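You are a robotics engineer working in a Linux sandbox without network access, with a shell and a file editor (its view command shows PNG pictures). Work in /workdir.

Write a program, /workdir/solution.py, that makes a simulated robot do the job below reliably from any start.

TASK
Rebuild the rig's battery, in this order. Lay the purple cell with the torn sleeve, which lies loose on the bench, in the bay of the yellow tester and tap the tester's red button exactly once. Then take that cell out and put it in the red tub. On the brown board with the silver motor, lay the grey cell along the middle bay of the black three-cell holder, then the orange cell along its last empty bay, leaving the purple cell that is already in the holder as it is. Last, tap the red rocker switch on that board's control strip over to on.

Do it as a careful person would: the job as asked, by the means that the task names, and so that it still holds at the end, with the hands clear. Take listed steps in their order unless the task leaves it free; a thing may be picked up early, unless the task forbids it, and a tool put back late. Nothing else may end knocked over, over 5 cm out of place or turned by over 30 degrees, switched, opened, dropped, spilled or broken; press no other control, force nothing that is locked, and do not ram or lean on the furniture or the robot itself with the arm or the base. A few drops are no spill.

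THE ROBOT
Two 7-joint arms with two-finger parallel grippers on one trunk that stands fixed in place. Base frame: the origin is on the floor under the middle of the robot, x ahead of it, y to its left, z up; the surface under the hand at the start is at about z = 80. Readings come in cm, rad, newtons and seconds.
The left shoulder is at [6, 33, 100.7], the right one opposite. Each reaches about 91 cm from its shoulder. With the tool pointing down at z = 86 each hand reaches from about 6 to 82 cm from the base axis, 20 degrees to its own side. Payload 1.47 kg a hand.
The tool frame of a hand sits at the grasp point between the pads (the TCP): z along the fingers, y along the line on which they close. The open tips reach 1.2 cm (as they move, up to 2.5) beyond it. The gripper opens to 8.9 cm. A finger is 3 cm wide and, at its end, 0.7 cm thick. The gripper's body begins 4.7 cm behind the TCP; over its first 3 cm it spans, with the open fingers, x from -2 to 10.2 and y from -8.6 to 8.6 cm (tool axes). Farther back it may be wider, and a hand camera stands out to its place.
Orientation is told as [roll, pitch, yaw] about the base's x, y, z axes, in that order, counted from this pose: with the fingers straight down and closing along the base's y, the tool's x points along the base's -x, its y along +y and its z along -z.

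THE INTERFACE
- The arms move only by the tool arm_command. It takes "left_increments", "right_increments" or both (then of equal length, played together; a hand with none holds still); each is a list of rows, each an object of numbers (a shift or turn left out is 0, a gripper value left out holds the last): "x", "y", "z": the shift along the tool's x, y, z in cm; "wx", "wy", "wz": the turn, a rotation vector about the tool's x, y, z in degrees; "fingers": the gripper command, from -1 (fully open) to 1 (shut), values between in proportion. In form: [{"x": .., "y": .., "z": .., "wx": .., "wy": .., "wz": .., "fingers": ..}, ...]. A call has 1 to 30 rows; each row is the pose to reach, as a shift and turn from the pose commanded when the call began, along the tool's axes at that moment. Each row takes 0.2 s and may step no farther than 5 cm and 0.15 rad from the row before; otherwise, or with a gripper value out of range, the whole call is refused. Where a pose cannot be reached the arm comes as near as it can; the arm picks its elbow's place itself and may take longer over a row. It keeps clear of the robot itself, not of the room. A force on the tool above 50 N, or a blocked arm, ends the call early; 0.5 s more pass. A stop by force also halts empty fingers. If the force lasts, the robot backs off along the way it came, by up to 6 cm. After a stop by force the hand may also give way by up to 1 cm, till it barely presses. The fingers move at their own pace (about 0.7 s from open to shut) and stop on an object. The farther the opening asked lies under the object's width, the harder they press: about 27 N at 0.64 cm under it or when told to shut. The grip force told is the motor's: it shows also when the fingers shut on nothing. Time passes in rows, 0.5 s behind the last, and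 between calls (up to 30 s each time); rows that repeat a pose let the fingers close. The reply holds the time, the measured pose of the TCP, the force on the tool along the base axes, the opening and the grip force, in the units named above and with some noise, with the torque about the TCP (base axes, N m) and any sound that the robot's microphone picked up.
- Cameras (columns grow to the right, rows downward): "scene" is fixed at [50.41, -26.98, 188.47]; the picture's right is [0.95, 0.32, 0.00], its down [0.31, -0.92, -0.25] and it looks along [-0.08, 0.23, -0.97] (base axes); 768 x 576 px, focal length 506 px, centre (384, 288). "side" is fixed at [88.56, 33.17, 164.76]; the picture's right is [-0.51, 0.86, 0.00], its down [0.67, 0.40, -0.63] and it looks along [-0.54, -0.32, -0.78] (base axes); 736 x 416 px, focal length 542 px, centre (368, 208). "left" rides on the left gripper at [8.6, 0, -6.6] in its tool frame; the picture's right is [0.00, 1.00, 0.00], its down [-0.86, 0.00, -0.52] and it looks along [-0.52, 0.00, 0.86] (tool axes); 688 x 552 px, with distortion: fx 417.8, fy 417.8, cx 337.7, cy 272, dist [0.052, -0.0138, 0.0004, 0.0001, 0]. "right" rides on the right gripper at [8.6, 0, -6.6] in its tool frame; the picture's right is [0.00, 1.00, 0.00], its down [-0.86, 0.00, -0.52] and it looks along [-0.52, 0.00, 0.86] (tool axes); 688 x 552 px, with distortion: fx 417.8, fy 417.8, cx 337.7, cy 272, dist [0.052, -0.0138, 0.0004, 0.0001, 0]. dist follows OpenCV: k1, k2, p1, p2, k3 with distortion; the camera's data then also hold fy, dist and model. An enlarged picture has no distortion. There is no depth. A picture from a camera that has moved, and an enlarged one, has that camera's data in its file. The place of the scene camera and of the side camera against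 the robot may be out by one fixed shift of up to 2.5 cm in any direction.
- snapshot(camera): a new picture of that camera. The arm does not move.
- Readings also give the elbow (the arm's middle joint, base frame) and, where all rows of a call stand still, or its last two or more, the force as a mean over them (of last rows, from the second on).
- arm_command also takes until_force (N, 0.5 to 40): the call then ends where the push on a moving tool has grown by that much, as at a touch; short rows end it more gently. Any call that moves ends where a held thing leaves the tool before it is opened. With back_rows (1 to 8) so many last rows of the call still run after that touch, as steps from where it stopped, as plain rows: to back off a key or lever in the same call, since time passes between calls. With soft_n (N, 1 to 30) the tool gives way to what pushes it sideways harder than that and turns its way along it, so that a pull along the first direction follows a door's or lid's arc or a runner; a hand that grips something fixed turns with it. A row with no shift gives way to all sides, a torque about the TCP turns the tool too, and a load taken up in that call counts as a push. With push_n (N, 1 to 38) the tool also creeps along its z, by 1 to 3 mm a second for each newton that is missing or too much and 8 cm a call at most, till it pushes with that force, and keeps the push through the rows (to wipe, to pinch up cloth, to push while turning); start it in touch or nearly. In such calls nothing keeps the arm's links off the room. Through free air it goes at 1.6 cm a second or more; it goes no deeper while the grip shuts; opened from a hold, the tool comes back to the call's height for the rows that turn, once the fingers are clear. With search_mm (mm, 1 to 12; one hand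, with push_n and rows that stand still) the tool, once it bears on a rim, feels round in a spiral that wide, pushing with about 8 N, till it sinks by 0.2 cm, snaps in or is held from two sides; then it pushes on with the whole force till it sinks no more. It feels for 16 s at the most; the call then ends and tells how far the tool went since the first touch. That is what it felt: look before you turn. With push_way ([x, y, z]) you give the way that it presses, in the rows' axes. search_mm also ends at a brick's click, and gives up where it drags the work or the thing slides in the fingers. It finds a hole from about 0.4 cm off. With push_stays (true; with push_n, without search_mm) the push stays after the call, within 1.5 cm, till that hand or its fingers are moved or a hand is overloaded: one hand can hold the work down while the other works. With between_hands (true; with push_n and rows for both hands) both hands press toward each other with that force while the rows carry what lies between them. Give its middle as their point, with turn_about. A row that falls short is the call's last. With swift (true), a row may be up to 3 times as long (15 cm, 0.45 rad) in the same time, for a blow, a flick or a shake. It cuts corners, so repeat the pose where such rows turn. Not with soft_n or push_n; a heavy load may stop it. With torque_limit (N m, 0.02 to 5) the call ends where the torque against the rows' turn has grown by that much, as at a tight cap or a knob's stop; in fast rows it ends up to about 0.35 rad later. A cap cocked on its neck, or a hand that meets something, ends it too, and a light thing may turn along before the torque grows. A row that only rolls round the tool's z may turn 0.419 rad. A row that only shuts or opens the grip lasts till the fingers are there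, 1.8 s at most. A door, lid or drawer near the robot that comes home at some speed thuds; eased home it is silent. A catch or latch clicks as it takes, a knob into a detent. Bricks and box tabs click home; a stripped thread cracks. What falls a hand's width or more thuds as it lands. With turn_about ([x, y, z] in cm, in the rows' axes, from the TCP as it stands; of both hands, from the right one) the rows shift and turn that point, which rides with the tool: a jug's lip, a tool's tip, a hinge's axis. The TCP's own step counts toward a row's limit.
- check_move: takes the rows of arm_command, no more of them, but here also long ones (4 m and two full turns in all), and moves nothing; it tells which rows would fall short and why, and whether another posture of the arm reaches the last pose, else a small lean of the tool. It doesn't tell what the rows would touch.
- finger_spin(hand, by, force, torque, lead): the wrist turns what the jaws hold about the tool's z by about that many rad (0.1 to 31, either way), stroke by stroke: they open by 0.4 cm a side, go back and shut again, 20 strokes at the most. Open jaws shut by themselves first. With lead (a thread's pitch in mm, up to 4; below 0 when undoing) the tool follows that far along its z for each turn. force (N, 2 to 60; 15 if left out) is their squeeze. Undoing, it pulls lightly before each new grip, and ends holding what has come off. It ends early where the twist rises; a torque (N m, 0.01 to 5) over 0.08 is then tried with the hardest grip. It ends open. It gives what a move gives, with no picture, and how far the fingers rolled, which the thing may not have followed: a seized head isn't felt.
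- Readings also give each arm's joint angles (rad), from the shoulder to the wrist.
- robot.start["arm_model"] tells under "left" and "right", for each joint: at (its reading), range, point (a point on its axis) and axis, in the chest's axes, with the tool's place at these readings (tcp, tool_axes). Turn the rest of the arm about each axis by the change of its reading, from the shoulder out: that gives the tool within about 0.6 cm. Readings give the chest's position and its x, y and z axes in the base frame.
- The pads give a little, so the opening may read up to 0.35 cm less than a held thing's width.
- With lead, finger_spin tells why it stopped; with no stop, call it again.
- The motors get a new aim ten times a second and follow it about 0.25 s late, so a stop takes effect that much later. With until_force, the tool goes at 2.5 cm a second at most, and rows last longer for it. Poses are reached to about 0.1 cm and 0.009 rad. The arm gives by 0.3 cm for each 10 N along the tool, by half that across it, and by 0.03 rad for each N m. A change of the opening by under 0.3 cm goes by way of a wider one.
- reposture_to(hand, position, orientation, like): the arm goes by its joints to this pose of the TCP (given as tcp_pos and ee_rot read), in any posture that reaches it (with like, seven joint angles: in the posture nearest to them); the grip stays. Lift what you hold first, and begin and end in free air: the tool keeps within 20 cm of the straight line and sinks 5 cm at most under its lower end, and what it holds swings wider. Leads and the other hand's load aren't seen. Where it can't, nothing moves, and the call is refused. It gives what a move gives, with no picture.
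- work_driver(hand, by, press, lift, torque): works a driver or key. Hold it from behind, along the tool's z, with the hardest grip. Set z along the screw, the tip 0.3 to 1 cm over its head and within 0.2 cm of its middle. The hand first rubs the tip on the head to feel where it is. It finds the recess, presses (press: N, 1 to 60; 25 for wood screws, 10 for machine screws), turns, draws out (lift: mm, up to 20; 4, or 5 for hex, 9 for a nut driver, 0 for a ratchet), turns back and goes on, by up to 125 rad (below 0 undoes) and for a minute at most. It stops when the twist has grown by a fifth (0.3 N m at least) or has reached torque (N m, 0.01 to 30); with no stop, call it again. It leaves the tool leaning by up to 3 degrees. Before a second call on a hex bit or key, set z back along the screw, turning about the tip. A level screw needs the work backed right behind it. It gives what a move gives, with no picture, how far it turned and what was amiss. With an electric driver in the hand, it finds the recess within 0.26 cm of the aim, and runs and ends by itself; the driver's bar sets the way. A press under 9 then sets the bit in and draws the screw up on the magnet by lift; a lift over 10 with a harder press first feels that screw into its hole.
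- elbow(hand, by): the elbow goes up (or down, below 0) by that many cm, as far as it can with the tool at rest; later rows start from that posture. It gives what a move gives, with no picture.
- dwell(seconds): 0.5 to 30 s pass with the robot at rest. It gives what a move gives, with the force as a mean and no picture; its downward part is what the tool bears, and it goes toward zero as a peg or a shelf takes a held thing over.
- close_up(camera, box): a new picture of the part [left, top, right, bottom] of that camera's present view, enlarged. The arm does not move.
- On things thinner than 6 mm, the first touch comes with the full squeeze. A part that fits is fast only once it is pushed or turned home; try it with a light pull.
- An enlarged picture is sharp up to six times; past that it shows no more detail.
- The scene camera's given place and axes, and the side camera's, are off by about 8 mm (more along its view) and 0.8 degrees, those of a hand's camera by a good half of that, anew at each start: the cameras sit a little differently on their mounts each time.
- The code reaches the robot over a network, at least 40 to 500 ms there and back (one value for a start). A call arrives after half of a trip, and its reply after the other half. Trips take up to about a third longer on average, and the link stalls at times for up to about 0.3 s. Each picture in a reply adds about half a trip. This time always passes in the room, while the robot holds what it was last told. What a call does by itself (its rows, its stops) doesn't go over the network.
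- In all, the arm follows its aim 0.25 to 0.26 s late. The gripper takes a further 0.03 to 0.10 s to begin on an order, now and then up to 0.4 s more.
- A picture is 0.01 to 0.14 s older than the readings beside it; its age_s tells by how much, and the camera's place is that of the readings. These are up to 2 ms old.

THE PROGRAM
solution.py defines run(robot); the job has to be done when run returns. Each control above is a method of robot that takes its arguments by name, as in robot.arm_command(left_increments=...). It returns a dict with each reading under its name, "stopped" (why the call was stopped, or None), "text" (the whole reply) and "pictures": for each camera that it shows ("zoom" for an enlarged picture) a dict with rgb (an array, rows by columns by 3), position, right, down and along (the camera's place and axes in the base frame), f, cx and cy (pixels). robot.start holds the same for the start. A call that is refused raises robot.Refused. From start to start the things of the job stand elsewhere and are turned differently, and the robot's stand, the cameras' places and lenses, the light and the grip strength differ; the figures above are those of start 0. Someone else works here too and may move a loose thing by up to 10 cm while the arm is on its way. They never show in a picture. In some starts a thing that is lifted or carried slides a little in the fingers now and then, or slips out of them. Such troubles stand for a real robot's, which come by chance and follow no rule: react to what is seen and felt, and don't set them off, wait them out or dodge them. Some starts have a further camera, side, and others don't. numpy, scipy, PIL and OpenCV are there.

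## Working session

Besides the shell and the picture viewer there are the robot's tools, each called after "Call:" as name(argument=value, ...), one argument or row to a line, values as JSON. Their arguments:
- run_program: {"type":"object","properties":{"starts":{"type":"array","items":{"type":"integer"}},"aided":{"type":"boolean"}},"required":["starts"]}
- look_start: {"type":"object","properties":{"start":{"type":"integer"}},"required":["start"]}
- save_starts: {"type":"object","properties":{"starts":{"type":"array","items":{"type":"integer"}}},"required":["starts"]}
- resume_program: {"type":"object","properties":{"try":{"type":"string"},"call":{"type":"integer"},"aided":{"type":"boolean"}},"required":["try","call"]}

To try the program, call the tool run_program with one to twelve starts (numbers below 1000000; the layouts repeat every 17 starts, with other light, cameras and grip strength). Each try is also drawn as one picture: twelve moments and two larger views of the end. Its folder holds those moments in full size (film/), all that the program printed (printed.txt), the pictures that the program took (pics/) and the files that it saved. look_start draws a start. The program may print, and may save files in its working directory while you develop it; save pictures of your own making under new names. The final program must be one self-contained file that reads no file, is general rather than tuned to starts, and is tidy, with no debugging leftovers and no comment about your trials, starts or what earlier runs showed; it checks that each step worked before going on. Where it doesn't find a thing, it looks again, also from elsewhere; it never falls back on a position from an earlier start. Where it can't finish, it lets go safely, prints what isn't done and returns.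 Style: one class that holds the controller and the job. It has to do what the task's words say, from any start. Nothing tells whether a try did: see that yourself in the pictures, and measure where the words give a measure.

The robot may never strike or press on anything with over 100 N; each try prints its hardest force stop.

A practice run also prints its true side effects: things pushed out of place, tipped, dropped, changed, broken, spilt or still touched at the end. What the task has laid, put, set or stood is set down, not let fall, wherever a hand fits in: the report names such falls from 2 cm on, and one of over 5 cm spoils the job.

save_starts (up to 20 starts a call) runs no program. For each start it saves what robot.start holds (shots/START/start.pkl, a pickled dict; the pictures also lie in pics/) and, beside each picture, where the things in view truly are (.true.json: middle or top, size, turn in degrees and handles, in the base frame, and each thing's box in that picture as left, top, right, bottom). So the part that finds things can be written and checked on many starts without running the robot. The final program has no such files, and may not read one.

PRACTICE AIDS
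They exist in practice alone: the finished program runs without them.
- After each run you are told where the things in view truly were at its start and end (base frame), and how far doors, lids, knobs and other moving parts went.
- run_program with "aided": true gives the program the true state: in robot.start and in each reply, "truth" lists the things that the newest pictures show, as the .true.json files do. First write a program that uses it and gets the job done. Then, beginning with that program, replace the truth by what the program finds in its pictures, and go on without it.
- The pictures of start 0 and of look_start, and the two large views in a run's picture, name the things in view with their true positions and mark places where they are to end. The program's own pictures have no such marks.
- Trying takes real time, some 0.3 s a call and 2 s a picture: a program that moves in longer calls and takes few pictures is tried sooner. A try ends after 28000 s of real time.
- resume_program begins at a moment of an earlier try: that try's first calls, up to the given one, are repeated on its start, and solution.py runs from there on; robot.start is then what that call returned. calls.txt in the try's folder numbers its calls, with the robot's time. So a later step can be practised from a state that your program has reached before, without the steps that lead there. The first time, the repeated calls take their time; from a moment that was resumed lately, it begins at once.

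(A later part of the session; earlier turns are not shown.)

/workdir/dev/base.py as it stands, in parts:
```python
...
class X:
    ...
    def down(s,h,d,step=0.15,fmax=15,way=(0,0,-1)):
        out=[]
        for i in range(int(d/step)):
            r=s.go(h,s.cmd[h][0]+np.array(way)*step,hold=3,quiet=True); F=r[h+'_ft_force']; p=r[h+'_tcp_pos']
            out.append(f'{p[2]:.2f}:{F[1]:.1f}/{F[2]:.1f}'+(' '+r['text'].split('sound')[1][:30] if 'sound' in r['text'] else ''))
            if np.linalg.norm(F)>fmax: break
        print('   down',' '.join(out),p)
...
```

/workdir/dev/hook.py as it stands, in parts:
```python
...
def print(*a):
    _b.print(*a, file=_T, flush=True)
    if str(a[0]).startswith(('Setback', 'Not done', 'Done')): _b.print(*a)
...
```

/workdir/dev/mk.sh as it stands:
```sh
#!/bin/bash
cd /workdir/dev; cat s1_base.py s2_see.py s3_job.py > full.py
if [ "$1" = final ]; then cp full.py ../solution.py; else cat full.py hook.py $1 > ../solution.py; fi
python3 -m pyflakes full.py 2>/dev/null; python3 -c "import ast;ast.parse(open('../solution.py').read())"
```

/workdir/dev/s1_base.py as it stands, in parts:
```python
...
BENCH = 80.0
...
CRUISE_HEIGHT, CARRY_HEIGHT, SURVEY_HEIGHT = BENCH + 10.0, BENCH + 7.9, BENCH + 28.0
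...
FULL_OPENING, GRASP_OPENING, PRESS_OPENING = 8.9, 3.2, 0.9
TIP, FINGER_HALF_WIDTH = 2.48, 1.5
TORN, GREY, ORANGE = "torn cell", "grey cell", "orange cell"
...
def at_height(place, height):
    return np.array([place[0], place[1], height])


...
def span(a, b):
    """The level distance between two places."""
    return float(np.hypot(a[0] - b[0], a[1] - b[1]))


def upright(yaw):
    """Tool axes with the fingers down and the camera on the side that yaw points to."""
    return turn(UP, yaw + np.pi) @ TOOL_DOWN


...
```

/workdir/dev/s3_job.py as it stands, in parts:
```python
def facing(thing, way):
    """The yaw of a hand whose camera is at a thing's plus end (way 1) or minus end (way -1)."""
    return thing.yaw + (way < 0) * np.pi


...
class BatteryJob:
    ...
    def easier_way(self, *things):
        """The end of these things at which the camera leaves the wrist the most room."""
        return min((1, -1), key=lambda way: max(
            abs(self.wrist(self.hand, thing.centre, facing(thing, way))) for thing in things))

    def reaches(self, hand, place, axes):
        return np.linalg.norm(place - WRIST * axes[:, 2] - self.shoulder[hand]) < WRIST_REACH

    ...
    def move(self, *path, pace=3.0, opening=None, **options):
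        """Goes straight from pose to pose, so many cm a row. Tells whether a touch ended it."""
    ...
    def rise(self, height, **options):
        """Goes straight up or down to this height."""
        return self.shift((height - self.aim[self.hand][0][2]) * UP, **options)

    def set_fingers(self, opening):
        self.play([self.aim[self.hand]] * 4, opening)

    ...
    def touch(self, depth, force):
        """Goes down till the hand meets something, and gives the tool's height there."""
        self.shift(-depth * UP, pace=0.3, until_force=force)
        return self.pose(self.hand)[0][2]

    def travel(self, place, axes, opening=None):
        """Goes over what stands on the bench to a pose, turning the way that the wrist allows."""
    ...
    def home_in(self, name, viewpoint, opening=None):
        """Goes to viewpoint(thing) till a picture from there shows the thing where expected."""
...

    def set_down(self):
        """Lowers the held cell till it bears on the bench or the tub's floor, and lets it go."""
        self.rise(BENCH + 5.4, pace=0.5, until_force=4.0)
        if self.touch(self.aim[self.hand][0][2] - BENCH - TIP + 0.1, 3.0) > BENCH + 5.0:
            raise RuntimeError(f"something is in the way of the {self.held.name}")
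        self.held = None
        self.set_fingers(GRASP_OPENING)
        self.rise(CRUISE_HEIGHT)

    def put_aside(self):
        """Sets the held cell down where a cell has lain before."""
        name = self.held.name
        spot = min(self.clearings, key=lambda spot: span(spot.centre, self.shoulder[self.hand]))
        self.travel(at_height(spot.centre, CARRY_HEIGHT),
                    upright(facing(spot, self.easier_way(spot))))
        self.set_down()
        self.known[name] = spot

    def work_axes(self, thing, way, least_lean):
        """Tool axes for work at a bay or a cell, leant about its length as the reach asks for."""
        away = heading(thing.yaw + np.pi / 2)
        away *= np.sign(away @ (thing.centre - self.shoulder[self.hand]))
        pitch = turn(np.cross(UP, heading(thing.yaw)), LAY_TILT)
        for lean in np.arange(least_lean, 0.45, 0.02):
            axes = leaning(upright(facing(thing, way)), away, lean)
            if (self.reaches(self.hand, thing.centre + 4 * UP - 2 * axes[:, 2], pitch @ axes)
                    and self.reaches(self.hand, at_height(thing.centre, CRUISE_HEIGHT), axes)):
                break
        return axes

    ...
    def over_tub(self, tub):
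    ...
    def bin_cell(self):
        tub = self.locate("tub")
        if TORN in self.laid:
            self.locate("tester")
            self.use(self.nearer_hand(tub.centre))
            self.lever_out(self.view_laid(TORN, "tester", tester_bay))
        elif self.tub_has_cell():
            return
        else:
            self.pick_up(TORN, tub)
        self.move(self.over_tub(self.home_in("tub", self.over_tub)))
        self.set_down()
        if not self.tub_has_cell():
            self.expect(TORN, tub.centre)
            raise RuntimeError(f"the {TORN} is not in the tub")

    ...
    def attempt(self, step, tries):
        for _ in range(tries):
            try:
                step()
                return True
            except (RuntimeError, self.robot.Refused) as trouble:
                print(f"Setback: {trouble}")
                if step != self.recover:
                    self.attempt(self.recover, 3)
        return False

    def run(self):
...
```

```bash
cd /workdir/runs/029_start3; grep -v '^        F' trace.txt | head -90
```

```text
[18s #5 r] look_down_on tester -> {centre=[ 43.35 -11.94  80.  ] yaw=90.00 score=1.52}
[28s #6 l] home_in tester 8.90 -> {centre=[ 42.66 -11.92  80.  ] yaw=89.21 score=1.45}
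[33s #7 l] home_in tester 8.90 -> {centre=[ 43.09 -11.78  80.  ] yaw=89.71 score=1.54}
[37s #8 l] home_in tester 8.90 -> {centre=[ 43.02 -11.71  80.  ] yaw=89.21 score=1.36}
[41s #9 l] home_in tester 8.90 -> {centre=[ 43.16 -12.13  80.  ] yaw=89.26 score=1.53}
      camera_mount (array([ 0.25, -0.03,  0.65]), array([ 0.21,  0.02, -0.1 ]), '{centre=[ 42.98 -12.03  80.  ] yaw=89.65}', 0.91)
[56s #10 r] home_in tester 8.90 -> {centre=[ 43.21 -11.67  80.  ] yaw=89.95 score=1.38}
[61s #11 r] home_in tester 8.90 -> {centre=[ 42.7  -11.68  80.  ] yaw=90.00 score=1.54}
[64s #12 r] home_in tester 8.90 -> {centre=[ 42.72 -11.67  80.  ] yaw=89.95 score=1.49}
[69s #13 r] home_in tester 8.90 -> {centre=[ 42.6  -12.13  80.  ] yaw=90.44 score=1.40}
      camera_mount (array([ 0.34, -0.02,  0.48]), array([ 0.02,  0.09, -0.11]), '{centre=[ 42.98 -12.    80.  ] yaw=90.14}', 0.92)
[89s #14 l] look_down_on holder -> {centre=[66.55  2.71 81.4 ] yaw=91.47 outline=0.69 ring=0.80 score=2.75}
[105s #15 r] look_down_on torn cell -> {centre=[54.33 -8.97 80.92] yaw=136.88 outline=0.54 ring=0.67 score=2.90}
shifted torn cell [54.33 -8.97 80.92] [ 53.24 -15.37  80.92]
[119s #17 r] home_in torn cell 3.20 -> {centre=[54.3  -8.92 80.92] yaw=138.04 outline=0.53 ring=0.78 score=2.96}
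[134s #17 r] pick_up torn cell -> True
shifted tester [ 42.98 -12.    80.  ] [41.55 -3.83 80.  ]
[140s #19 r] look_down_on tester -> None
Setback: lost sight of the tester
[151s #19 r] touch 3.02 3.00 -> 83.17
[155s #19 r] put_aside  -> None
[166s #20 r] look_down_on tester -> {centre=[ 43.   -11.99  80.  ] yaw=90.15 score=1.49}
[177s #21 r] home_in torn cell 3.20 -> {centre=[54.79 -9.6  80.92] yaw=-42.04 outline=0.57 ring=0.64 score=2.91}
[196s #21 r] pick_up torn cell -> True
[202s #22 r] home_in tester -> {centre=[ 42.97 -12.02  80.  ] yaw=90.37 score=1.28}
      see_held_cell {centre=[0.74 0.   2.23] pitch=0.00 score=0.64}
[202s #22 r] measure_grip  -> {centre=[0.74 0.   2.23] pitch=0.00 score=0.64}
shifted tester [ 42.97 -12.02  80.  ] [ 51.89 -13.1   80.  ]
[223s #24 r] look_down_on tester -> {centre=[ 42.89 -12.12  80.  ] yaw=89.95 score=1.38}
[226s #25 r] home_in tester 0.90 -> {centre=[ 42.86 -12.04  80.  ] yaw=90.33 score=1.35}
      lies_in True
[232s #25 r] touch 3.40 9.00 -> 85.43
[233s #25 r] press 0.00 -> 0.05
[236s #26 r] home_in tester 0.90 -> {centre=[ 42.88 -12.06  80.  ] yaw=90.37 score=1.35}
      lies_in True
[239s #27 r] home_in tester 0.90 -> {centre=[ 42.88 -12.06  80.  ] yaw=90.37 score=1.35}
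      shows_result False
[249s #27 r] tap  -> 0.23
shifted tester [ 42.88 -12.06  80.  ] [ 47.35 -18.24  80.  ]
[256s #29 r] look_down_on tester -> {centre=[ 42.84 -12.1   80.  ] yaw=89.95 score=1.40}
[259s #30 r] home_in tester 0.90 -> {centre=[ 42.89 -12.04  80.  ] yaw=90.37 score=1.34}
      shows_result True
[263s #31 r] look_down_on tub -> {centre=[ 31.18 -29.58  80.  ] yaw=18.92 score=1.61}
[267s #32 r] home_in tester 0.90 -> {centre=[ 42.88 -12.06  80.  ] yaw=90.29 score=1.35}
      lies_in True
[277s #32 r] touch 2.20 3.00 -> 84.50
shifted tub [ 31.18 -29.58  80.  ] [ 38.68 -29.54  80.  ]
[293s #34 r] look_down_on tub -> None
Setback: lost sight of the tub
[303s #34 r] touch 3.02 3.00 -> 83.35
[307s #34 r] put_aside  -> None
[316s #35 r] look_down_on tub -> {centre=[ 31.19 -29.61  80.  ] yaw=18.90 score=1.62}
shifted tub [ 31.19 -29.61  80.  ] [ 23.28 -27.47  80.  ]
[324s #37 r] home_in tub -> {centre=[ 31.19 -29.57  80.  ] yaw=18.82 score=1.64}
shifted torn cell [54.3  -8.92 80.92] [46.37 -8.25 80.92]
[334s #39 r] look_down_on torn cell -> {centre=[55.66 -9.82 80.92] yaw=-42.76 outline=0.61 ring=0.47 score=2.50}
[343s #40 r] home_in torn cell 3.20 -> {centre=[55.72 -9.86 80.92] yaw=-41.19 outline=0.49 ring=0.77 score=2.93}
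[358s #40 r] pick_up torn cell -> True
[362s #41 r] home_in tub -> {centre=[ 31.16 -29.57  80.  ] yaw=18.89 score=1.55}
[369s #41 r] touch 3.02 3.00 -> 83.36
[375s #42 r] home_in tub -> {centre=[ 31.2  -29.61  80.  ] yaw=18.86 score=1.64}
[386s #43 r] look_down_on grey cell -> {centre=[33.43 -6.63 80.92] yaw=85.69 outline=0.41 ring=0.82 score=2.81}
shifted grey cell [33.43 -6.63 80.92] [38.92 -9.24 80.92]
[403s #45 l] look_down_on grey cell -> None
Setback: lost sight of the grey cell
[425s #46 r] look_down_on grey cell -> {centre=[33.37 -6.67 80.92] yaw=86.43 outline=0.49 ring=0.75 score=2.71}
[440s #47 l] home_in grey cell 3.20 -> {centre=[33.35 -6.66 80.92] yaw=85.75 outline=0.41 ring=0.69 score=2.59}
[455s #47 l] pick_up grey cell -> True
[466s #48 l] home_in holder -> {centre=[66.51  2.72 81.4 ] yaw=91.96 outline=0.61 ring=0.82 score=3.04}
      see_held_cell {centre=[-0.71  0.    2.3 ] pitch=-1.64 score=0.54}
[466s #48 l] measure_grip  -> {centre=[-0.71  0.    2.3 ] pitch=-1.64 score=0.54}
[491s #49 l] home_in holder 0.90 -> {centre=[66.47  2.58 81.4 ] yaw=91.47 outline=0.54 ring=0.56 score=2.73}
      lies_in True
[497s #49 l] touch 3.40 9.00 -> 84.51
[498s #49 l] press 0.00 -> 0.00
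[502s #50 l] home_in holder 0.90 -> {centre=[66.5   2.59 81.4 ] yaw=91.96 outline=0.72 ring=0.76 score=3.10}
      lies_in True
[512s #51 l] look_down_on orange cell -> {centre=[34.93 36.13 80.92] yaw=-153.27 outline=0.56 ring=0.81 score=2.97}
shifted orange cell [34.93 36.13 80.92] [29.17 31.99 80.92]
[523s #53 l] home_in orange cell 3.20 -> {centre=[34.87 36.09 80.92] yaw=-152.95 outline=0.55 ring=0.71 score=2.85}
[536s #53 l] pick_up orange cell -> True
[545s #54 l] home_in holder -> {centre=[66.52  2.61 81.4 ] yaw=91.87 outline=0.66 ring=0.75 score=3.04}
      see_held_cell {centre=[-0.62  0.    2.27] pitch=-1.64 score=0.59}
[545s #54 l] measure_grip  -> {centre=[-0.62  0.    2.27] pitch=-1.64 score=0.59}
[564s #55 l] home_in holder 0.90 -> {centre=[66.45  2.7  81.4 ] yaw=91.96 outline=0.70 ring=0.78 score=3.09}
      lies_in True
[570s #55 l] touch 3.40 9.00 -> 84.52
[571s #55 l] press 0.00 -> 0.01
[574s #56 l] home_in holder 0.90 -> {centre=[66.44  2.65 81.4 ] yaw=91.77 outline=0.71 ring=0.79 score=3.10}
      lies_in True
```

```bash
cd /workdir/dev
python3 - <<'EOF'
def sub(path, old, new):
    s = open(path).read()
    assert s.count(old) == 1, (path, old, s.count(old))
    open(path, 'w').write(s.replace(old, new))

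sub('s3_job.py', '''        """Lowers the held cell till it bears on the bench or the tub's floor, and lets it go."""
        self.rise(BENCH + 5.4, pace=0.5, until_force=4.0)
        if self.touch(self.aim[self.hand][0][2] - BENCH - TIP + 0.1, 3.0) > BENCH + 5.0:
            raise RuntimeError(f"something is in the way of the {self.held.name}")
        self.held = None
        self.set_fingers(GRASP_OPENING)
        self.rise(CRUISE_HEIGHT)

    def put_aside(self):
        """Sets the held cell down where a cell has lain before."""
        name = self.held.name
        spot = min(self.clearings, key=lambda spot: span(spot.centre, self.shoulder[self.hand]))
        self.travel(at_height(spot.centre, CARRY_HEIGHT),
                    upright(facing(spot, self.easier_way(spot))))
        self.set_down()
        self.known[name] = spot
''', '''        """Lowers the held cell till it bears on the bench or the tub's floor, and lets it go.

        Keeps hold of it if something is in the way. Tells whether it is down.
        """
        self.rise(BENCH + 5.4, pace=0.5, until_force=4.0)
        if self.touch(self.aim[self.hand][0][2] - BENCH - TIP + 0.1, 3.0) > BENCH + 5.0:
            return False
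        self.held = None
        self.set_fingers(GRASP_OPENING)
        self.rise(CRUISE_HEIGHT)
        return True

    def put_aside(self):
        """Sets the held cell down where a cell has lain before, or else nearer along the bench."""
        name, shoulder = self.held.name, self.shoulder[self.hand]
        clearing = min(self.clearings, key=lambda spot: span(spot.centre, shoulder))
        along = np.array([0.0, np.copysign(6.0, shoulder[1] - clearing.centre[1]), 0.0])
        for count in range(6):
            spot = Record(centre=clearing.centre + count * along, yaw=clearing.yaw)
            place = at_height(spot.centre, CARRY_HEIGHT)
            axes = upright(facing(spot, self.easier_way(spot)))
            if self.reaches(self.hand, place, axes):
                self.travel(place, axes)
                if self.set_down():
                    self.known[name] = spot
                    return
        raise RuntimeError(f"there is no room for the {name} on the bench")
''')
sub('s3_job.py', '''        self.move(self.over_tub(self.home_in("tub", self.over_tub)))
        self.set_down()
''', '''        self.move(self.over_tub(self.home_in("tub", self.over_tub)))
        if not self.set_down():
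            raise RuntimeError(f"something is in the way of the {TORN}")
''')
sub('s3_job.py', '''            except (RuntimeError, self.robot.Refused) as trouble:
                print(f"Setback: {trouble}")
                if step != self.recover:
                    self.attempt(self.recover, 3)
        return False
''', '''            except (RuntimeError, self.robot.Refused) as trouble:
                print(f"Setback: {trouble}")
                if step != self.recover and not self.attempt(self.recover, 3) and self.held:
                    break
        return False
''')
EOF
grep -n "def attempt" -A 14 s3_job.py
```

```text
627:    def attempt(self, step, tries):
628-        for _ in range(tries):
629-            try:
630-                step()
631-                return True
632-            except (RuntimeError, self.robot.Refused) as trouble:
633-                print(f"Setback: {trouble}")
634-                if step != self.recover and not self.attempt(self.recover, 3) and self.held:
635-                    break
636-        return False
637-
638-    def run(self):
639-        steps = [
640-            ("look over the bench", self.prepare),
641-            *((f"gauge the {hand} camera", partial(self.calibrate, hand)) for hand in OUTWARD),
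```

```bash
cd /workdir/dev
python3 - <<'EOF'
def sub(path, old, new):
    s = open(path).read()
    assert s.count(old) == 1, (path, old, s.count(old))
    open(path, 'w').write(s.replace(old, new))
s = open('s3_job.py').read()
a = s.index('    def set_down(self):'); b = s.index('    def work_axes(')
s = s[:a] + '''    def lower(self):
        """Lowers the held cell till it bears. Tells whether that is on the bench or tub floor."""
        self.rise(BENCH + 5.4, pace=0.5, until_force=4.0)
        return self.touch(self.aim[self.hand][0][2] - BENCH - TIP + 0.1, 3.0) < BENCH + 5.0

    def let_go(self):
        self.held = None
        self.set_fingers(GRASP_OPENING)
        self.rise(CRUISE_HEIGHT)

    def put_aside(self):
        """Sets the held cell down where a cell has lain before, or else nearer along the bench."""
        shoulder = self.shoulder[self.hand]
        clearing = min(self.clearings, key=lambda spot: span(spot.centre, shoulder))
        along = np.array([0.0, np.copysign(6.0, shoulder[1] - clearing.centre[1]), 0.0])
        for count in range(6):
            spot = Record(centre=clearing.centre + count * along, yaw=clearing.yaw)
            place = at_height(spot.centre, CARRY_HEIGHT)
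            axes = upright(facing(spot, self.easier_way(spot)))
            if self.reaches(self.hand, place, axes) or count == 5:
                self.travel(place, axes)
                if self.lower():
                    break
        self.known[self.held.name] = spot
        self.let_go()

''' + s[b:]
open('s3_job.py', 'w').write(s)
sub('s3_job.py', '''        if not self.set_down():
            raise RuntimeError(f"something is in the way of the {TORN}")
''', '''        if not self.lower():
            raise RuntimeError(f"something is in the way of the {TORN}")
        self.let_go()
''')
sub('s3_job.py', '''                if step != self.recover and not self.attempt(self.recover, 3) and self.held:
                    break
''', '''                if step != self.recover:
                    self.attempt(self.recover, 3)
''')
EOF
grep -n "set_down" s3_job.py hook.py inj*.py; ./mk.sh; awk 'length>100{print FILENAME": "FNR": "length}' full.py; python3 -c "
for n in (5001,6020,7039,8058,9077,10096,11115,12134,13153,14172,15191,16210): print(n, n%17)"
```

```text
5001 3
6020 2
7039 1
8058 0
9077 16
10096 15
11115 14
12134 13
13153 12
14172 11
15191 10
16210 9
```

Call:
run_program(
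  starts=[5001,6020,7039,8058,9077,10096,11115,12134,13153],
)

```text
start 5001: the program ran to its end; ended at 379 s after 174 calls; force stops 0; side effects: none; picture: runs/030_start5001/film.png
truly, at the start (base frame, cm): lithium cell with the torn sleeve middle [54.3, -8.9, 80.9], turned 138.0 degrees; tester bay top [43.0, -11.8, 81.3], turned -90.0 degrees; test button middle [39.1, -14.9, 82.3], slid to -0.0 (shut 0.0, open 0.2); spent cell tub middle [31.2, -29.6, 82.0], turned 19.0 degrees; grey lithium cell middle [33.4, -6.6, 80.9], turned 86.0 degrees; centre holder bay top [64.6, 2.2, 80.4], turned -88.0 degrees; orange lithium cell middle [34.9, 36.1, 80.9], turned -153.0 degrees; front holder bay top [62.6, 2.6, 80.4], turned -88.0 degrees; load switch middle [53.8, 25.0, 82.4], turned to -12.0 degrees (shut -12.0, open 12.0); tester bay spring middle [43.0, -15.2, 82.2], slid to -0.16 (shut -0.2, open 0.1); cell tester middle [40.4, -12.0, 81.5], turned -90.0 degrees; speed dial middle [53.8, 15.5, 82.9], turned to 0.0 degrees (shut 0.0, open 240.0); fibreboard mounting pad middle [54.0, -21.5, 80.3], turned -98.0 degrees; fan test button middle [53.8, 9.8, 82.5], slid to -0.0 (shut 0.0, open 0.2); charge switch middle [53.8, 20.5, 82.4], turned to -12.0 degrees (shut -12.0, open 12.0); red motor wire middle [60.7, 9.3, 83.8]
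truly, at the end (base frame, cm): lithium cell with the torn sleeve middle [31.5, -29.6, 81.1], turned 19.0 degrees; tester bay top [43.0, -11.9, 81.3], turned -91.0 degrees; test button middle [39.1, -15.0, 82.3], slid to -0.0 (shut 0.0, open 0.2); spent cell tub middle [31.2, -29.6, 82.0], turned 19.0 degrees; grey lithium cell middle [64.6, 2.2, 81.4], turned -88.0 degrees; centre holder bay top [64.6, 2.2, 80.4], turned -88.0 degrees; orange lithium cell middle [62.6, 2.6, 81.4], turned 92.0 degrees; front holder bay top [62.6, 2.6, 80.4], turned -88.0 degrees; load switch middle [53.8, 25.0, 82.4], turned to 12.0 degrees (shut -12.0, open 12.0); fibreboard offcut middle [53.0, 40.0, 80.1], turned -20.0 degrees; fibreboard offcut middle [60.0, 38.8, 80.1], turned 20.0 degrees; heatproof board middle [61.0, 54.0, 80.2], turned -90.0 degrees; wired circuit board middle [61.0, 55.0, 81.0], turned -84.0 degrees; charge switch middle [53.8, 20.5, 82.4], turned to -12.0 degrees (shut -12.0, open 12.0); fibreboard mounting pad middle [54.0, -21.5, 80.3], turned -98.0 degrees; cell tester middle [40.5, -12.1, 81.5], turned -91.0 degrees
truly, parts that move: test button slides from 0 (shut) to 2 (open) mm: -0 at the start, -0 to -0 on the way, -0 at the end; load switch turns from -12 (shut) to 12 (open) degrees: -12 at the start, -12 to 12 on the way, 12 at the end; tester bay spring slides from -2 (shut) to 1 (open) mm: -1.6 at the start, -1.6 to 0.6 on the way, -1.6 at the end; speed dial turns from 0 (shut) to 240 (open) degrees: 0 at the start, 0 to 0 on the way, 0 at the end; fan test button slides from 0 (shut) to 2 (open) mm: -0 at the start, -0 to -0 on the way, -0 at the end; charge switch turns from -12 (shut) to 12 (open) degrees: -12 at the start, -12 to -12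 on the way, -12 at the end; front holder bay spring slides from -2 (shut) to 1 (open) mm: -1.6 at the start, -1.6 to -0.1 on the way, -0.1 at the end; back holder bay spring slides from -2 (shut) to 1 (open) mm: -0.1 at the start, -0.2 to -0.1 on the way, -0.1 at the end
Done.

start 6020: the program ran to its end; ended at 420 s after 179 calls; force stops 0; side effects: none; picture: runs/030_start6020/film.png
truly, at the start (base frame, cm): lithium cell with the torn sleeve middle [38.5, 5.1, 80.9], turned -58.0 degrees; tester bay top [53.0, -11.8, 81.3], turned -90.0 degrees; test button middle [49.1, -14.9, 82.3], slid to -0.0 (shut 0.0, open 0.2); spent cell tub middle [66.2, -43.3, 82.0], turned 92.0 degrees; grey lithium cell middle [34.2, 23.7, 80.9], turned -47.0 degrees; centre holder bay top [74.6, 2.2, 80.4], turned -88.0 degrees; orange lithium cell middle [53.6, 6.8, 80.9], turned -39.0 degrees; front holder bay top [72.6, 2.6, 80.4], turned -88.0 degrees; load switch middle [63.8, 25.0, 82.4], turned to -12.0 degrees (shut -12.0, open 12.0); cell tester middle [50.4, -12.0, 81.5], turned -90.0 degrees; tester bay spring middle [53.0, -15.2, 82.2], slid to -0.16 (shut -0.2, open 0.1); speed dial middle [63.8, 15.5, 82.9], turned to 0.0 degrees (shut 0.0, open 240.0); fan test button middle [63.8, 9.8, 82.5], slid to -0.0 (shut 0.0, open 0.2); charge switch middle [63.8, 20.5, 82.4], turned to -12.0 degrees (shut -12.0, open 12.0); battery board middle [69.0, 13.5, 82.2], turned -90.0 degrees; fibreboard mounting pad middle [64.0, -21.5, 80.3], turned -98.0 degrees
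truly, at the end (base frame, cm): lithium cell with the torn sleeve middle [66.3, -43.6, 81.1], turned -88.0 degrees; tester bay top [53.3, -12.1, 81.3], turned -92.0 degrees; test button middle [49.3, -15.1, 82.3], slid to -0.0 (shut 0.0, open 0.2); spent cell tub middle [66.2, -43.3, 82.0], turned 92.0 degrees; grey lithium cell middle [74.5, 1.9, 81.4], turned -88.0 degrees; centre holder bay top [74.5, 1.9, 80.4], turned -88.0 degrees; orange lithium cell middle [72.5, 2.3, 81.4], turned 92.0 degrees; front holder bay top [72.5, 2.3, 80.4], turned -88.0 degrees; load switch middle [63.9, 24.8, 82.4], turned to 12.0 degrees (shut -12.0, open 12.0); cap middle [46.5, -65.0, 92.9], turned -90.0 degrees; bottle of rinse water middle [46.5, -65.0, 86.8], turned -90.0 degrees; flux cleaning toothbrush middle [37.5, -70.0, 80.8], turned -82.0 degrees; fibreboard offcut middle [63.0, 40.0, 80.1], turned -20.0 degrees; lab beaker middle [48.0, -75.5, 84.7], turned -90.0 degrees; cell tester middle [50.8, -12.3, 81.5], turned -92.0 degrees
truly, parts that move: test button slides from 0 (shut) to 2 (open) mm: -0 at the start, -0 to -0 on the way, -0 at the end; load switch turns from -12 (shut) to 12 (open) degrees: -12 at the start, -12 to 12 on the way, 12 at the end; tester bay spring slides from -2 (shut) to 1 (open) mm: -1.6 at the start, -1.6 to 0.8 on the way, -1.6 at the end; speed dial turns from 0 (shut) to 240 (open) degrees: 0 at the start, 0 to 0 on the way, 0 at the end; fan test button slides from 0 (shut) to 2 (open) mm: -0 at the start, -0 to -0 on the way, -0 at the end; charge switch turns from -12 (shut) to 12 (open) degrees: -12 at the start, -12 to -12 on the way, -12 at the end; front holder bay spring slides from -2 (shut) to 1 (open) mm: -1.6 at the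 start, -1.6 to -0.1 on the way, -0.1 at the end; back holder bay spring slides from -2 (shut) to 1 (open) mm: -0.1 at the start, -0.2 to -0.1 on the way, -0.1 at the end
Setback: the left arm stopped: out of reach
Done.

start 7039: the program ran to its end; ended at 386 s after 172 calls; force stops 0; side effects: none; picture: runs/030_start7039/film.png
truly, at the start (base frame, cm): lithium cell with the torn sleeve middle [60.9, -13.6, 80.9], turned 68.0 degrees; tester bay top [53.0, -11.8, 81.3], turned -90.0 degrees; test button middle [49.1, -14.9, 82.3], slid to -0.0 (shut 0.0, open 0.2); spent cell tub middle [64.5, -36.4, 82.0], turned -152.0 degrees; grey lithium cell middle [51.7, 26.1, 80.9], turned 82.0 degrees; centre holder bay top [74.6, 2.2, 80.4], turned -88.0 degrees; orange lithium cell middle [39.7, -4.2, 80.9], turned 54.0 degrees; front holder bay top [72.6, 2.6, 80.4], turned -88.0 degrees; load switch middle [63.8, 25.0, 82.4], turned to -12.0 degrees (shut -12.0, open 12.0); tester bay spring middle [53.0, -15.2, 82.2], slid to -0.16 (shut -0.2, open 0.1); cell tester middle [50.4, -12.0, 81.5], turned -90.0 degrees; speed dial middle [63.8, 15.5, 82.9], turned to 0.0 degrees (shut 0.0, open 240.0); fan test button middle [63.8, 9.8, 82.5], slid to -0.0 (shut 0.0, open 0.2); charge switch middle [63.8, 20.5, 82.4], turned to -12.0 degrees (shut -12.0, open 12.0)
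truly, at the end (base frame, cm): lithium cell with the torn sleeve middle [64.5, -36.0, 81.1], turned 28.0 degrees; tester bay top [53.1, -12.1, 81.3], turned -93.0 degrees; test button middle [49.0, -15.1, 82.3], slid to -0.0 (shut 0.0, open 0.2); spent cell tub middle [64.5, -36.4, 82.0], turned -152.0 degrees; grey lithium cell middle [74.6, 2.3, 81.4], turned -88.0 degrees; centre holder bay top [74.6, 2.3, 80.4], turned -88.0 degrees; orange lithium cell middle [72.6, 2.7, 81.4], turned 92.0 degrees; front holder bay top [72.6, 2.7, 80.4], turned -88.0 degrees; load switch middle [63.8, 25.1, 82.4], turned to 12.0 degrees (shut -12.0, open 12.0); cap middle [46.5, -65.0, 92.9], turned -90.0 degrees; bottle of rinse water middle [46.5, -65.0, 86.8], turned -90.0 degrees; flux cleaning toothbrush middle [37.5, -70.0, 80.8], turned -82.0 degrees; fibreboard offcut middle [63.0, 40.0, 80.1], turned -20.0 degrees; cell tester middle [50.5, -12.3, 81.5], turned -93.0 degrees
truly, parts that move: test button slides from 0 (shut) to 2 (open) mm: -0 at the start, -0 to -0 on the way, -0 at the end; load switch turns from -12 (shut) to 12 (open) degrees: -12 at the start, -12 to 12 on the way, 12 at the end; tester bay spring slides from -2 (shut) to 1 (open) mm: -1.6 at the start, -1.6 to 1.2 on the way, -1.6 at the end; speed dial turns from 0 (shut) to 240 (open) degrees: 0 at the start, 0 to 0 on the way, 0 at the end; fan test button slides from 0 (shut) to 2 (open) mm: -0 at the start, -0 to -0 on the way, -0 at the end; charge switch turns from -12 (shut) to 12 (open) degrees: -12 at the start, -12 to -12 on the way, -12 at the end; front holder bay spring slides from -2 (shut) to 1 (open) mm: -1.6 at the start, -1.6 to -0.1 on the way, -0.1 at the end; centre holder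 bay spring slides from -2 (shut) to 1 (open) mm: -1.6 at the start, -1.6 to -0.1 on the way, -0.1 at the end
Done.

start 8058: the program ran to its end; ended at 377 s after 195 calls; force stops 0; side effects: none; picture: runs/030_start8058/film.png
truly, at the start (base frame, cm): lithium cell with the torn sleeve middle [40.2, 13.4, 80.9], turned -123.0 degrees; tester bay top [48.0, -16.8, 81.3], turned -90.0 degrees; test button middle [44.1, -19.9, 82.3], slid to -0.0 (shut 0.0, open 0.2); spent cell tub middle [35.8, -45.1, 82.0], turned -19.0 degrees; grey lithium cell middle [48.6, 22.0, 80.9], turned 59.0 degrees; centre holder bay top [69.6, -2.8, 80.4], turned -88.0 degrees; orange lithium cell middle [35.0, 30.4, 80.9], turned 76.0 degrees; front holder bay top [67.6, -2.4, 80.4], turned -88.0 degrees; load switch middle [58.8, 20.0, 82.4], turned to -12.0 degrees (shut -12.0, open 12.0); cell tester middle [45.4, -17.0, 81.5], turned -90.0 degrees; tester bay spring middle [48.0, -20.2, 82.2], slid to -0.16 (shut -0.2, open 0.1); speed dial middle [58.8, 10.5, 82.9], turned to 0.0 degrees (shut 0.0, open 240.0); charge switch middle [58.8, 15.5, 82.4], turned to -12.0 degrees (shut -12.0, open 12.0); fan test button middle [58.8, 4.8, 82.5], slid to -0.0 (shut 0.0, open 0.2); battery board middle [64.0, 8.5, 82.2], turned -90.0 degrees; fibreboard mounting pad middle [59.0, -26.5, 80.3], turned -98.0 degrees
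truly, at the end (base frame, cm): lithium cell with the torn sleeve middle [36.2, -45.3, 81.1], turned -20.0 degrees; tester bay top [47.7, -16.9, 81.3], turned -90.0 degrees; test button middle [43.8, -20.0, 82.3], slid to -0.0 (shut 0.0, open 0.2); spent cell tub middle [35.8, -45.1, 82.0], turned -19.0 degrees; grey lithium cell middle [69.6, -2.8, 81.4], turned -87.0 degrees; centre holder bay top [69.6, -2.8, 80.4], turned -88.0 degrees; orange lithium cell middle [67.6, -2.4, 81.4], turned 92.0 degrees; front holder bay top [67.6, -2.4, 80.4], turned -88.0 degrees; load switch middle [58.9, 20.0, 82.4], turned to 12.0 degrees (shut -12.0, open 12.0); cap middle [41.5, -70.0, 92.9], turned -90.0 degrees; bottle of rinse water middle [41.5, -70.0, 86.8], turned -90.0 degrees; fibreboard offcut middle [58.0, 35.0, 80.1], turned -20.0 degrees; cell tester middle [45.2, -17.2, 81.5], turned -90.0 degrees; flux cleaning toothbrush middle [32.5, -75.0, 80.8], turned -82.0 degrees; fibreboard mounting pad middle [59.0, -26.5, 80.3], turned -98.0 degrees; wired circuit board middle [66.0, 50.0, 81.0], turned -84.0 degrees
truly, parts that move: test button slides from 0 (shut) to 2 (open) mm: -0 at the start, -0 to -0 on the way, -0 at the end; load switch turns from -12 (shut) to 12 (open) degrees: -12 at the start, -12 to 12 on the way, 12 at the end; tester bay spring slides from -2 (shut) to 1 (open) mm: -1.6 at the start, -1.6 to 0.9 on the way, -1.6 at the end; speed dial turns from 0 (shut) to 240 (open) degrees: 0 at the start, 0 to 0 on the way, 0 at the end; charge switch turns from -12 (shut) to 12 (open) degrees: -12 at the start, -12 to -12 on the way, -12 at the end; fan test button slides from 0 (shut) to 2 (open) mm: -0 at the start, -0 to -0 on the way,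 -0 at the end; front holder bay spring slides from -2 (shut) to 1 (open) mm: -1.6 at the start, -1.6 to -0.1 on the way, -0.1 at the end; centre holder bay spring slides from -2 (shut) to 1 (open) mm: -1.6 at the start, -1.6 to -0.1 on the way, -0.1 at the end
Done.

start 9077: the program ran to its end; ended at 332 s after 170 calls; force stops 0; side effects: none; picture: runs/030_start9077/film.png
truly, at the start (base frame, cm): lithium cell with the torn sleeve middle [29.8, 4.9, 80.9], turned 110.0 degrees; tester bay top [48.0, -11.8, 81.3], turned -90.0 degrees; test button middle [44.1, -14.9, 82.3], slid to -0.0 (shut 0.0, open 0.2); spent cell tub middle [39.3, -50.0, 82.0], turned -146.0 degrees; grey lithium cell middle [37.6, 15.8, 80.9], turned 72.0 degrees; centre holder bay top [69.6, 2.2, 80.4], turned -88.0 degrees; orange lithium cell middle [48.7, 5.1, 80.9], turned -112.0 degrees; front holder bay top [67.6, 2.6, 80.4], turned -88.0 degrees; load switch middle [58.8, 25.0, 82.4], turned to -12.0 degrees (shut -12.0, open 12.0); speed dial middle [58.8, 15.5, 82.9], turned to 0.0 degrees (shut 0.0, open 240.0); fan test button middle [58.8, 9.8, 82.5], slid to -0.0 (shut 0.0, open 0.2); tester bay spring middle [48.0, -15.2, 82.2], slid to -0.16 (shut -0.2, open 0.1); cell tester middle [45.4, -12.0, 81.5], turned -90.0 degrees; charge switch middle [58.8, 20.5, 82.4], turned to -12.0 degrees (shut -12.0, open 12.0); red motor wire middle [65.7, 9.3, 83.8]; battery board middle [64.0, 13.5, 82.2], turned -90.0 degrees
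truly, at the end (base frame, cm): lithium cell with the torn sleeve middle [39.6, -50.1, 81.1], turned 35.0 degrees; tester bay top [47.9, -11.9, 81.3], turned -91.0 degrees; test button middle [44.0, -15.0, 82.3], slid to -0.0 (shut 0.0, open 0.2); spent cell tub middle [39.3, -50.0, 82.0], turned -146.0 degrees; grey lithium cell middle [69.6, 2.2, 81.4], turned -88.0 degrees; centre holder bay top [69.6, 2.2, 80.4], turned -88.0 degrees; orange lithium cell middle [67.6, 2.6, 81.4], turned 92.0 degrees; front holder bay top [67.6, 2.6, 80.4], turned -88.0 degrees; load switch middle [58.8, 25.0, 82.4], turned to 12.0 degrees (shut -12.0, open 12.0); cap middle [41.5, -65.0, 92.9], turned -90.0 degrees; bottle of rinse water middle [41.5, -65.0, 86.8], turned -90.0 degrees; fibreboard offcut middle [58.0, 40.0, 80.1], turned -20.0 degrees; flux cleaning toothbrush middle [32.5, -70.0, 80.8], turned -82.0 degrees; lab beaker middle [43.0, -75.5, 84.7], turned -90.0 degrees; fibreboard offcut middle [65.0, 38.8, 80.1], turned 20.0 degrees; charge switch middle [58.8, 20.5, 82.4], turned to -12.0 degrees (shut -12.0, open 12.0)
truly, parts that move: test button slides from 0 (shut) to 2 (open) mm: -0 at the start, -0 to -0 on the way, -0 at the end; load switch turns from -12 (shut) to 12 (open) degrees: -12 at the start, -12 to 12 on the way, 12 at the end; speed dial turns from 0 (shut) to 240 (open) degrees: 0 at the start, 0 to 0 on the way, 0 at the end; fan test button slides from 0 (shut) to 2 (open) mm: -0 at the start, -0 to -0 on the way, -0 at the end; tester bay spring slides from -2 (shut) to 1 (open) mm: -1.6 at the start, -1.6 to 0.7 on the way, -1.6 at the end; charge switch turns from -12 (shut) to 12 (open) degrees: -12 at the start, -12 to -12 on the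 way, -12 at the end; front holder bay spring slides from -2 (shut) to 1 (open) mm: -1.6 at the start, -1.6 to -0.1 on the way, -0.1 at the end; motor shaft turns from 0 (shut) to 360 (open) degrees: 0 at the start, 0 to 520.1 on the way, 520.1 at the end
Done.

start 10096: the program ran to its end; ended at 381 s after 195 calls; force stops 0; side effects: none; picture: runs/030_start10096/film.png
truly, at the start (base frame, cm): lithium cell with the torn sleeve middle [34.2, -2.6, 80.9], turned 90.0 degrees; tester bay top [48.0, -11.8, 81.3], turned -90.0 degrees; test button middle [44.1, -14.9, 82.3], slid to -0.0 (shut 0.0, open 0.2); spent cell tub middle [53.3, -40.7, 82.0], turned -152.0 degrees; grey lithium cell middle [35.6, 16.9, 80.9], turned -127.0 degrees; centre holder bay top [69.6, 2.2, 80.4], turned -88.0 degrees; orange lithium cell middle [50.1, 3.0, 80.9], turned 110.0 degrees; front holder bay top [67.6, 2.6, 80.4], turned -88.0 degrees; load switch middle [58.8, 25.0, 82.4], turned to -12.0 degrees (shut -12.0, open 12.0); tester bay spring middle [48.0, -15.2, 82.2], slid to -0.16 (shut -0.2, open 0.1); cell tester middle [45.4, -12.0, 81.5], turned -90.0 degrees; fibreboard mounting pad middle [59.0, -21.5, 80.3], turned -98.0 degrees; speed dial middle [58.8, 15.5, 82.9], turned to 0.0 degrees (shut 0.0, open 240.0); charge switch middle [58.8, 20.5, 82.4], turned to -12.0 degrees (shut -12.0, open 12.0); fan test button middle [58.8, 9.8, 82.5], slid to -0.0 (shut 0.0, open 0.2)
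truly, at the end (base frame, cm): lithium cell with the torn sleeve middle [53.5, -40.3, 81.1], turned 28.0 degrees; tester bay top [47.9, -11.6, 81.3], turned -90.0 degrees; test button middle [43.9, -14.8, 82.3], slid to -0.0 (shut 0.0, open 0.2); spent cell tub middle [53.3, -40.7, 82.0], turned -152.0 degrees; grey lithium cell middle [69.7, 2.2, 81.4], turned -88.0 degrees; centre holder bay top [69.6, 2.2, 80.4], turned -88.0 degrees; orange lithium cell middle [67.7, 2.6, 81.4], turned 92.0 degrees; front holder bay top [67.6, 2.6, 80.4], turned -88.0 degrees; load switch middle [58.9, 25.0, 82.4], turned to 12.0 degrees (shut -12.0, open 12.0); cap middle [41.5, -65.0, 92.9], turned -90.0 degrees; bottle of rinse water middle [41.5, -65.0, 86.8], turned -90.0 degrees; flux cleaning toothbrush middle [32.5, -70.0, 80.8], turned -82.0 degrees; fibreboard offcut middle [58.0, 40.0, 80.1], turned -20.0 degrees; lab beaker middle [43.0, -75.5, 84.7], turned -90.0 degrees; fibreboard offcut middle [65.0, 38.8, 80.1], turned 20.0 degrees; charge switch middle [58.8, 20.5, 82.4], turned to -12.0 degrees (shut -12.0, open 12.0)
truly, parts that move: test button slides from 0 (shut) to 2 (open) mm: -0 at the start, -0 to -0 on the way, -0 at the end; load switch turns from -12 (shut) to 12 (open) degrees: -12 at the start, -12 to 12 on the way, 12 at the end; tester bay spring slides from -2 (shut) to 1 (open) mm: -1.6 at the start, -1.6 to 0.8 on the way, -1.6 at the end; speed dial turns from 0 (shut) to 240 (open) degrees: 0 at the start, 0 to 0 on the way, 0 at the end; charge switch turns from -12 (shut) to 12 (open) degrees: -12 at the start, -12 to -12 on the way, -12 at the end; fan test button slides from 0 (shut) to 2 (open) mm: -0 at the start, -0 to -0 on the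 way, -0 at the end; front holder bay spring slides from -2 (shut) to 1 (open) mm: -1.6 at the start, -1.6 to 0.4 on the way, -0.1 at the end; centre holder bay spring slides from -2 (shut) to 1 (open) mm: -1.6 at the start, -1.6 to -0.1 on the way, -0.1 at the end
Done.

start 11115: the program ran to its end; ended at 374 s after 170 calls; force stops 0; side effects: none; picture: runs/030_start11115/film.png
truly, at the start (base frame, cm): lithium cell with the torn sleeve middle [28.0, 2.6, 80.9], turned -131.0 degrees; tester bay top [48.0, -11.8, 81.3], turned -90.0 degrees; test button middle [44.1, -14.9, 82.3], slid to -0.0 (shut 0.0, open 0.2); spent cell tub middle [32.2, -24.5, 82.0], turned 1.0 degrees; grey lithium cell middle [36.7, 26.8, 80.9], turned 63.0 degrees; centre holder bay top [69.6, 2.2, 80.4], turned -88.0 degrees; orange lithium cell middle [33.5, -4.4, 80.9], turned 91.0 degrees; front holder bay top [67.6, 2.6, 80.4], turned -88.0 degrees; load switch middle [58.8, 25.0, 82.4], turned to -12.0 degrees (shut -12.0, open 12.0); tester bay spring middle [48.0, -15.2, 82.2], slid to -0.16 (shut -0.2, open 0.1); cell tester middle [45.4, -12.0, 81.5], turned -90.0 degrees; fibreboard mounting pad middle [59.0, -21.5, 80.3], turned -98.0 degrees; speed dial middle [58.8, 15.5, 82.9], turned to 0.0 degrees (shut 0.0, open 240.0); charge switch middle [58.8, 20.5, 82.4], turned to -12.0 degrees (shut -12.0, open 12.0); fan test button middle [58.8, 9.8, 82.5], slid to -0.0 (shut 0.0, open 0.2); battery board middle [64.0, 13.5, 82.2], turned -90.0 degrees
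truly, at the end (base frame, cm): lithium cell with the torn sleeve middle [32.6, -24.9, 81.1], turned 1.0 degrees; tester bay top [48.1, -11.9, 81.3], turned -91.0 degrees; test button middle [44.2, -15.0, 82.3], slid to -0.0 (shut 0.0, open 0.2); spent cell tub middle [32.2, -24.5, 82.0], turned 1.0 degrees; grey lithium cell middle [69.6, 2.2, 81.4], turned -88.0 degrees; centre holder bay top [69.6, 2.2, 80.4], turned -88.0 degrees; orange lithium cell middle [67.6, 2.6, 81.4], turned 92.0 degrees; front holder bay top [67.6, 2.6, 80.4], turned -88.0 degrees; load switch middle [58.8, 25.0, 82.4], turned to 12.0 degrees (shut -12.0, open 12.0); cap middle [41.5, -65.0, 92.9], turned -90.0 degrees; bottle of rinse water middle [41.5, -65.0, 86.8], turned -90.0 degrees; fibreboard offcut middle [58.0, 40.0, 80.1], turned -20.0 degrees; flux cleaning toothbrush middle [32.5, -70.0, 80.8], turned -82.0 degrees; lab beaker middle [43.0, -75.5, 84.7], turned -90.0 degrees; fibreboard offcut middle [65.0, 38.8, 80.1], turned 20.0 degrees; charge switch middle [58.8, 20.5, 82.4], turned to -12.0 degrees (shut -12.0, open 12.0)
truly, parts that move: test button slides from 0 (shut) to 2 (open) mm: -0 at the start, -0 to -0 on the way, -0 at the end; load switch turns from -12 (shut) to 12 (open) degrees: -12 at the start, -12 to 12 on the way, 12 at the end; tester bay spring slides from -2 (shut) to 1 (open) mm: -1.6 at the start, -1.6 to 0.9 on the way, -1.6 at the end; speed dial turns from 0 (shut) to 240 (open) degrees: 0 at the start, 0 to 0 on the way, 0 at the end; charge switch turns from -12 (shut) to 12 (open) degrees: -12 at the start, -12 to -12 on the way, -12 at the end; fan test button slides from 0 (shut) to 2 (open) mm: -0 at the start, -0 to -0 on the way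, -0 at the end; front holder bay spring slides from -2 (shut) to 1 (open) mm: -1.6 at the start, -1.6 to -0.1 on the way, -0.1 at the end; motor shaft turns from 0 (shut) to 360 (open) degrees: 0 at the start, 0 to 0 on the way, 0 at the end
Done.

start 12134: the program ran to its end; ended at 362 s after 177 calls; force stops 0; side effects: none; picture: runs/030_start12134/film.png
truly, at the start (base frame, cm): lithium cell with the torn sleeve middle [27.8, 8.5, 80.9], turned -58.0 degrees; tester bay top [48.0, -11.8, 81.3], turned -90.0 degrees; test button middle [44.1, -14.9, 82.3], slid to -0.0 (shut 0.0, open 0.2); spent cell tub middle [55.0, -32.9, 82.0], turned -26.0 degrees; grey lithium cell middle [42.8, 16.9, 80.9], turned 71.0 degrees; centre holder bay top [69.6, 2.2, 80.4], turned -88.0 degrees; orange lithium cell middle [41.3, 34.6, 80.9], turned 9.0 degrees; front holder bay top [67.6, 2.6, 80.4], turned -88.0 degrees; load switch middle [58.8, 25.0, 82.4], turned to -12.0 degrees (shut -12.0, open 12.0); speed dial middle [58.8, 15.5, 82.9], turned to 0.0 degrees (shut 0.0, open 240.0); charge switch middle [58.8, 20.5, 82.4], turned to -12.0 degrees (shut -12.0, open 12.0); fan test button middle [58.8, 9.8, 82.5], slid to -0.0 (shut 0.0, open 0.2); tester bay spring middle [48.0, -15.2, 82.2], slid to -0.16 (shut -0.2, open 0.1); cell tester middle [45.4, -12.0, 81.5], turned -90.0 degrees; battery board middle [64.0, 13.5, 82.2], turned -90.0 degrees; red motor wire middle [65.7, 9.3, 83.8]
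truly, at the end (base frame, cm): lithium cell with the torn sleeve middle [55.4, -32.9, 81.1], turned -27.0 degrees; tester bay top [48.2, -12.2, 81.3], turned -89.0 degrees; test button middle [44.3, -15.4, 82.3], slid to -0.0 (shut 0.0, open 0.2); spent cell tub middle [55.0, -32.9, 82.0], turned -26.0 degrees; grey lithium cell middle [69.6, 2.2, 81.4], turned -88.0 degrees; centre holder bay top [69.6, 2.2, 80.4], turned -88.0 degrees; orange lithium cell middle [67.6, 2.6, 81.4], turned 92.0 degrees; front holder bay top [67.6, 2.6, 80.4], turned -88.0 degrees; load switch middle [58.8, 25.0, 82.4], turned to 12.0 degrees (shut -12.0, open 12.0); cap middle [41.5, -65.0, 92.9], turned -90.0 degrees; bottle of rinse water middle [41.5, -65.0, 86.8], turned -90.0 degrees; fibreboard offcut middle [58.0, 40.0, 80.1], turned -20.0 degrees; flux cleaning toothbrush middle [32.5, -70.0, 80.8], turned -82.0 degrees; lab beaker middle [43.0, -75.5, 84.7], turned -90.0 degrees; fibreboard offcut middle [65.0, 38.8, 80.1], turned 20.0 degrees; charge switch middle [58.8, 20.5, 82.4], turned to -12.0 degrees (shut -12.0, open 12.0)
truly, parts that move: test button slides from 0 (shut) to 2 (open) mm: -0 at the start, -0 to -0 on the way, -0 at the end; load switch turns from -12 (shut) to 12 (open) degrees: -12 at the start, -12 to 12 on the way, 12 at the end; speed dial turns from 0 (shut) to 240 (open) degrees: 0 at the start, 0 to 0 on the way, 0 at the end; charge switch turns from -12 (shut) to 12 (open) degrees: -12 at the start, -12 to -12 on the way, -12 at the end; fan test button slides from 0 (shut) to 2 (open) mm: -0 at the start, -0 to -0 on the way, -0 at the end; tester bay spring slides from -2 (shut) to 1 (open) mm: -1.6 at the start, -1.6 to 0.9 on the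 way, -1.6 at the end; front holder bay spring slides from -2 (shut) to 1 (open) mm: -1.6 at the start, -1.6 to -0.1 on the way, -0.1 at the end; motor shaft turns from 0 (shut) to 360 (open) degrees: 0 at the start, 0 to 0 on the way, 0 at the end
Done.

start 13153: the program ran to its end; ended at 409 s after 182 calls; force stops 0; side effects: none; picture: runs/030_start13153/film.png
truly, at the start (base frame, cm): lithium cell with the torn sleeve middle [40.3, 2.7, 80.9], turned 65.0 degrees; tester bay top [48.0, -6.8, 81.3], turned -90.0 degrees; test button middle [44.1, -9.9, 82.3], slid to -0.0 (shut 0.0, open 0.2); spent cell tub middle [52.6, -31.4, 82.0], turned -122.0 degrees; grey lithium cell middle [40.2, 25.4, 80.9], turned -106.0 degrees; centre holder bay top [69.6, 7.2, 80.4], turned -88.0 degrees; orange lithium cell middle [49.8, 16.6, 80.9], turned 135.0 degrees; front holder bay top [67.6, 7.6, 80.4], turned -88.0 degrees; load switch middle [58.8, 30.0, 82.4], turned to -12.0 degrees (shut -12.0, open 12.0); tester bay spring middle [48.0, -10.2, 82.2], slid to -0.16 (shut -0.2, open 0.1); cell tester middle [45.4, -7.0, 81.5], turned -90.0 degrees; fibreboard mounting pad middle [59.0, -16.5, 80.3], turned -98.0 degrees; speed dial middle [58.8, 20.5, 82.9], turned to 0.0 degrees (shut 0.0, open 240.0); fan test button middle [58.8, 14.8, 82.5], slid to -0.0 (shut 0.0, open 0.2); charge switch middle [58.8, 25.5, 82.4], turned to -12.0 degrees (shut -12.0, open 12.0); red motor wire middle [65.7, 14.3, 83.8]
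truly, at the end (base frame, cm): lithium cell with the torn sleeve middle [52.7, -30.8, 81.1], turned 58.0 degrees; tester bay top [47.9, -6.8, 81.3], turned -90.0 degrees; test button middle [44.0, -9.9, 82.3], slid to -0.0 (shut 0.0, open 0.2); spent cell tub middle [52.6, -31.4, 82.0], turned -122.0 degrees; grey lithium cell middle [69.6, 7.2, 81.4], turned -88.0 degrees; centre holder bay top [69.6, 7.2, 80.4], turned -88.0 degrees; orange lithium cell middle [67.6, 7.6, 81.4], turned 92.0 degrees; front holder bay top [67.6, 7.6, 80.4], turned -88.0 degrees; load switch middle [58.8, 30.0, 82.4], turned to 12.0 degrees (shut -12.0, open 12.0); cap middle [41.5, -60.0, 92.9], turned -90.0 degrees; bottle of rinse water middle [41.5, -60.0, 86.8], turned -90.0 degrees; flux cleaning toothbrush middle [32.5, -65.0, 80.8], turned -82.0 degrees; fibreboard offcut middle [58.0, 45.0, 80.1], turned -20.0 degrees; lab beaker middle [43.0, -70.5, 84.7], turned -90.0 degrees; charge switch middle [58.8, 25.5, 82.4], turned to -12.0 degrees (shut -12.0, open 12.0); fibreboard offcut middle [65.0, 43.8, 80.1], turned 20.0 degrees
truly, parts that move: test button slides from 0 (shut) to 2 (open) mm: -0 at the start, -0 to -0 on the way, -0 at the end; load switch turns from -12 (shut) to 12 (open) degrees: -12 at the start, -12 to 12 on the way, 12 at the end; tester bay spring slides from -2 (shut) to 1 (open) mm: -1.6 at the start, -1.6 to 0.7 on the way, -1.6 at the end; speed dial turns from 0 (shut) to 240 (open) degrees: 0 at the start, 0 to 0 on the way, 0 at the end; fan test button slides from 0 (shut) to 2 (open) mm: -0 at the start, -0 to -0 on the way, -0 at the end; charge switch turns from -12 (shut) to 12 (open) degrees: -12 at the start, -12 to -12 on the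 way, -12 at the end; front holder bay spring slides from -2 (shut) to 1 (open) mm: -1.6 at the start, -1.6 to -0.1 on the way, -0.1 at the end; motor shaft turns from 0 (shut) to 360 (open) degrees: 0 at the start, 0 to 624.5 on the way, 624.5 at the end
Done.
```

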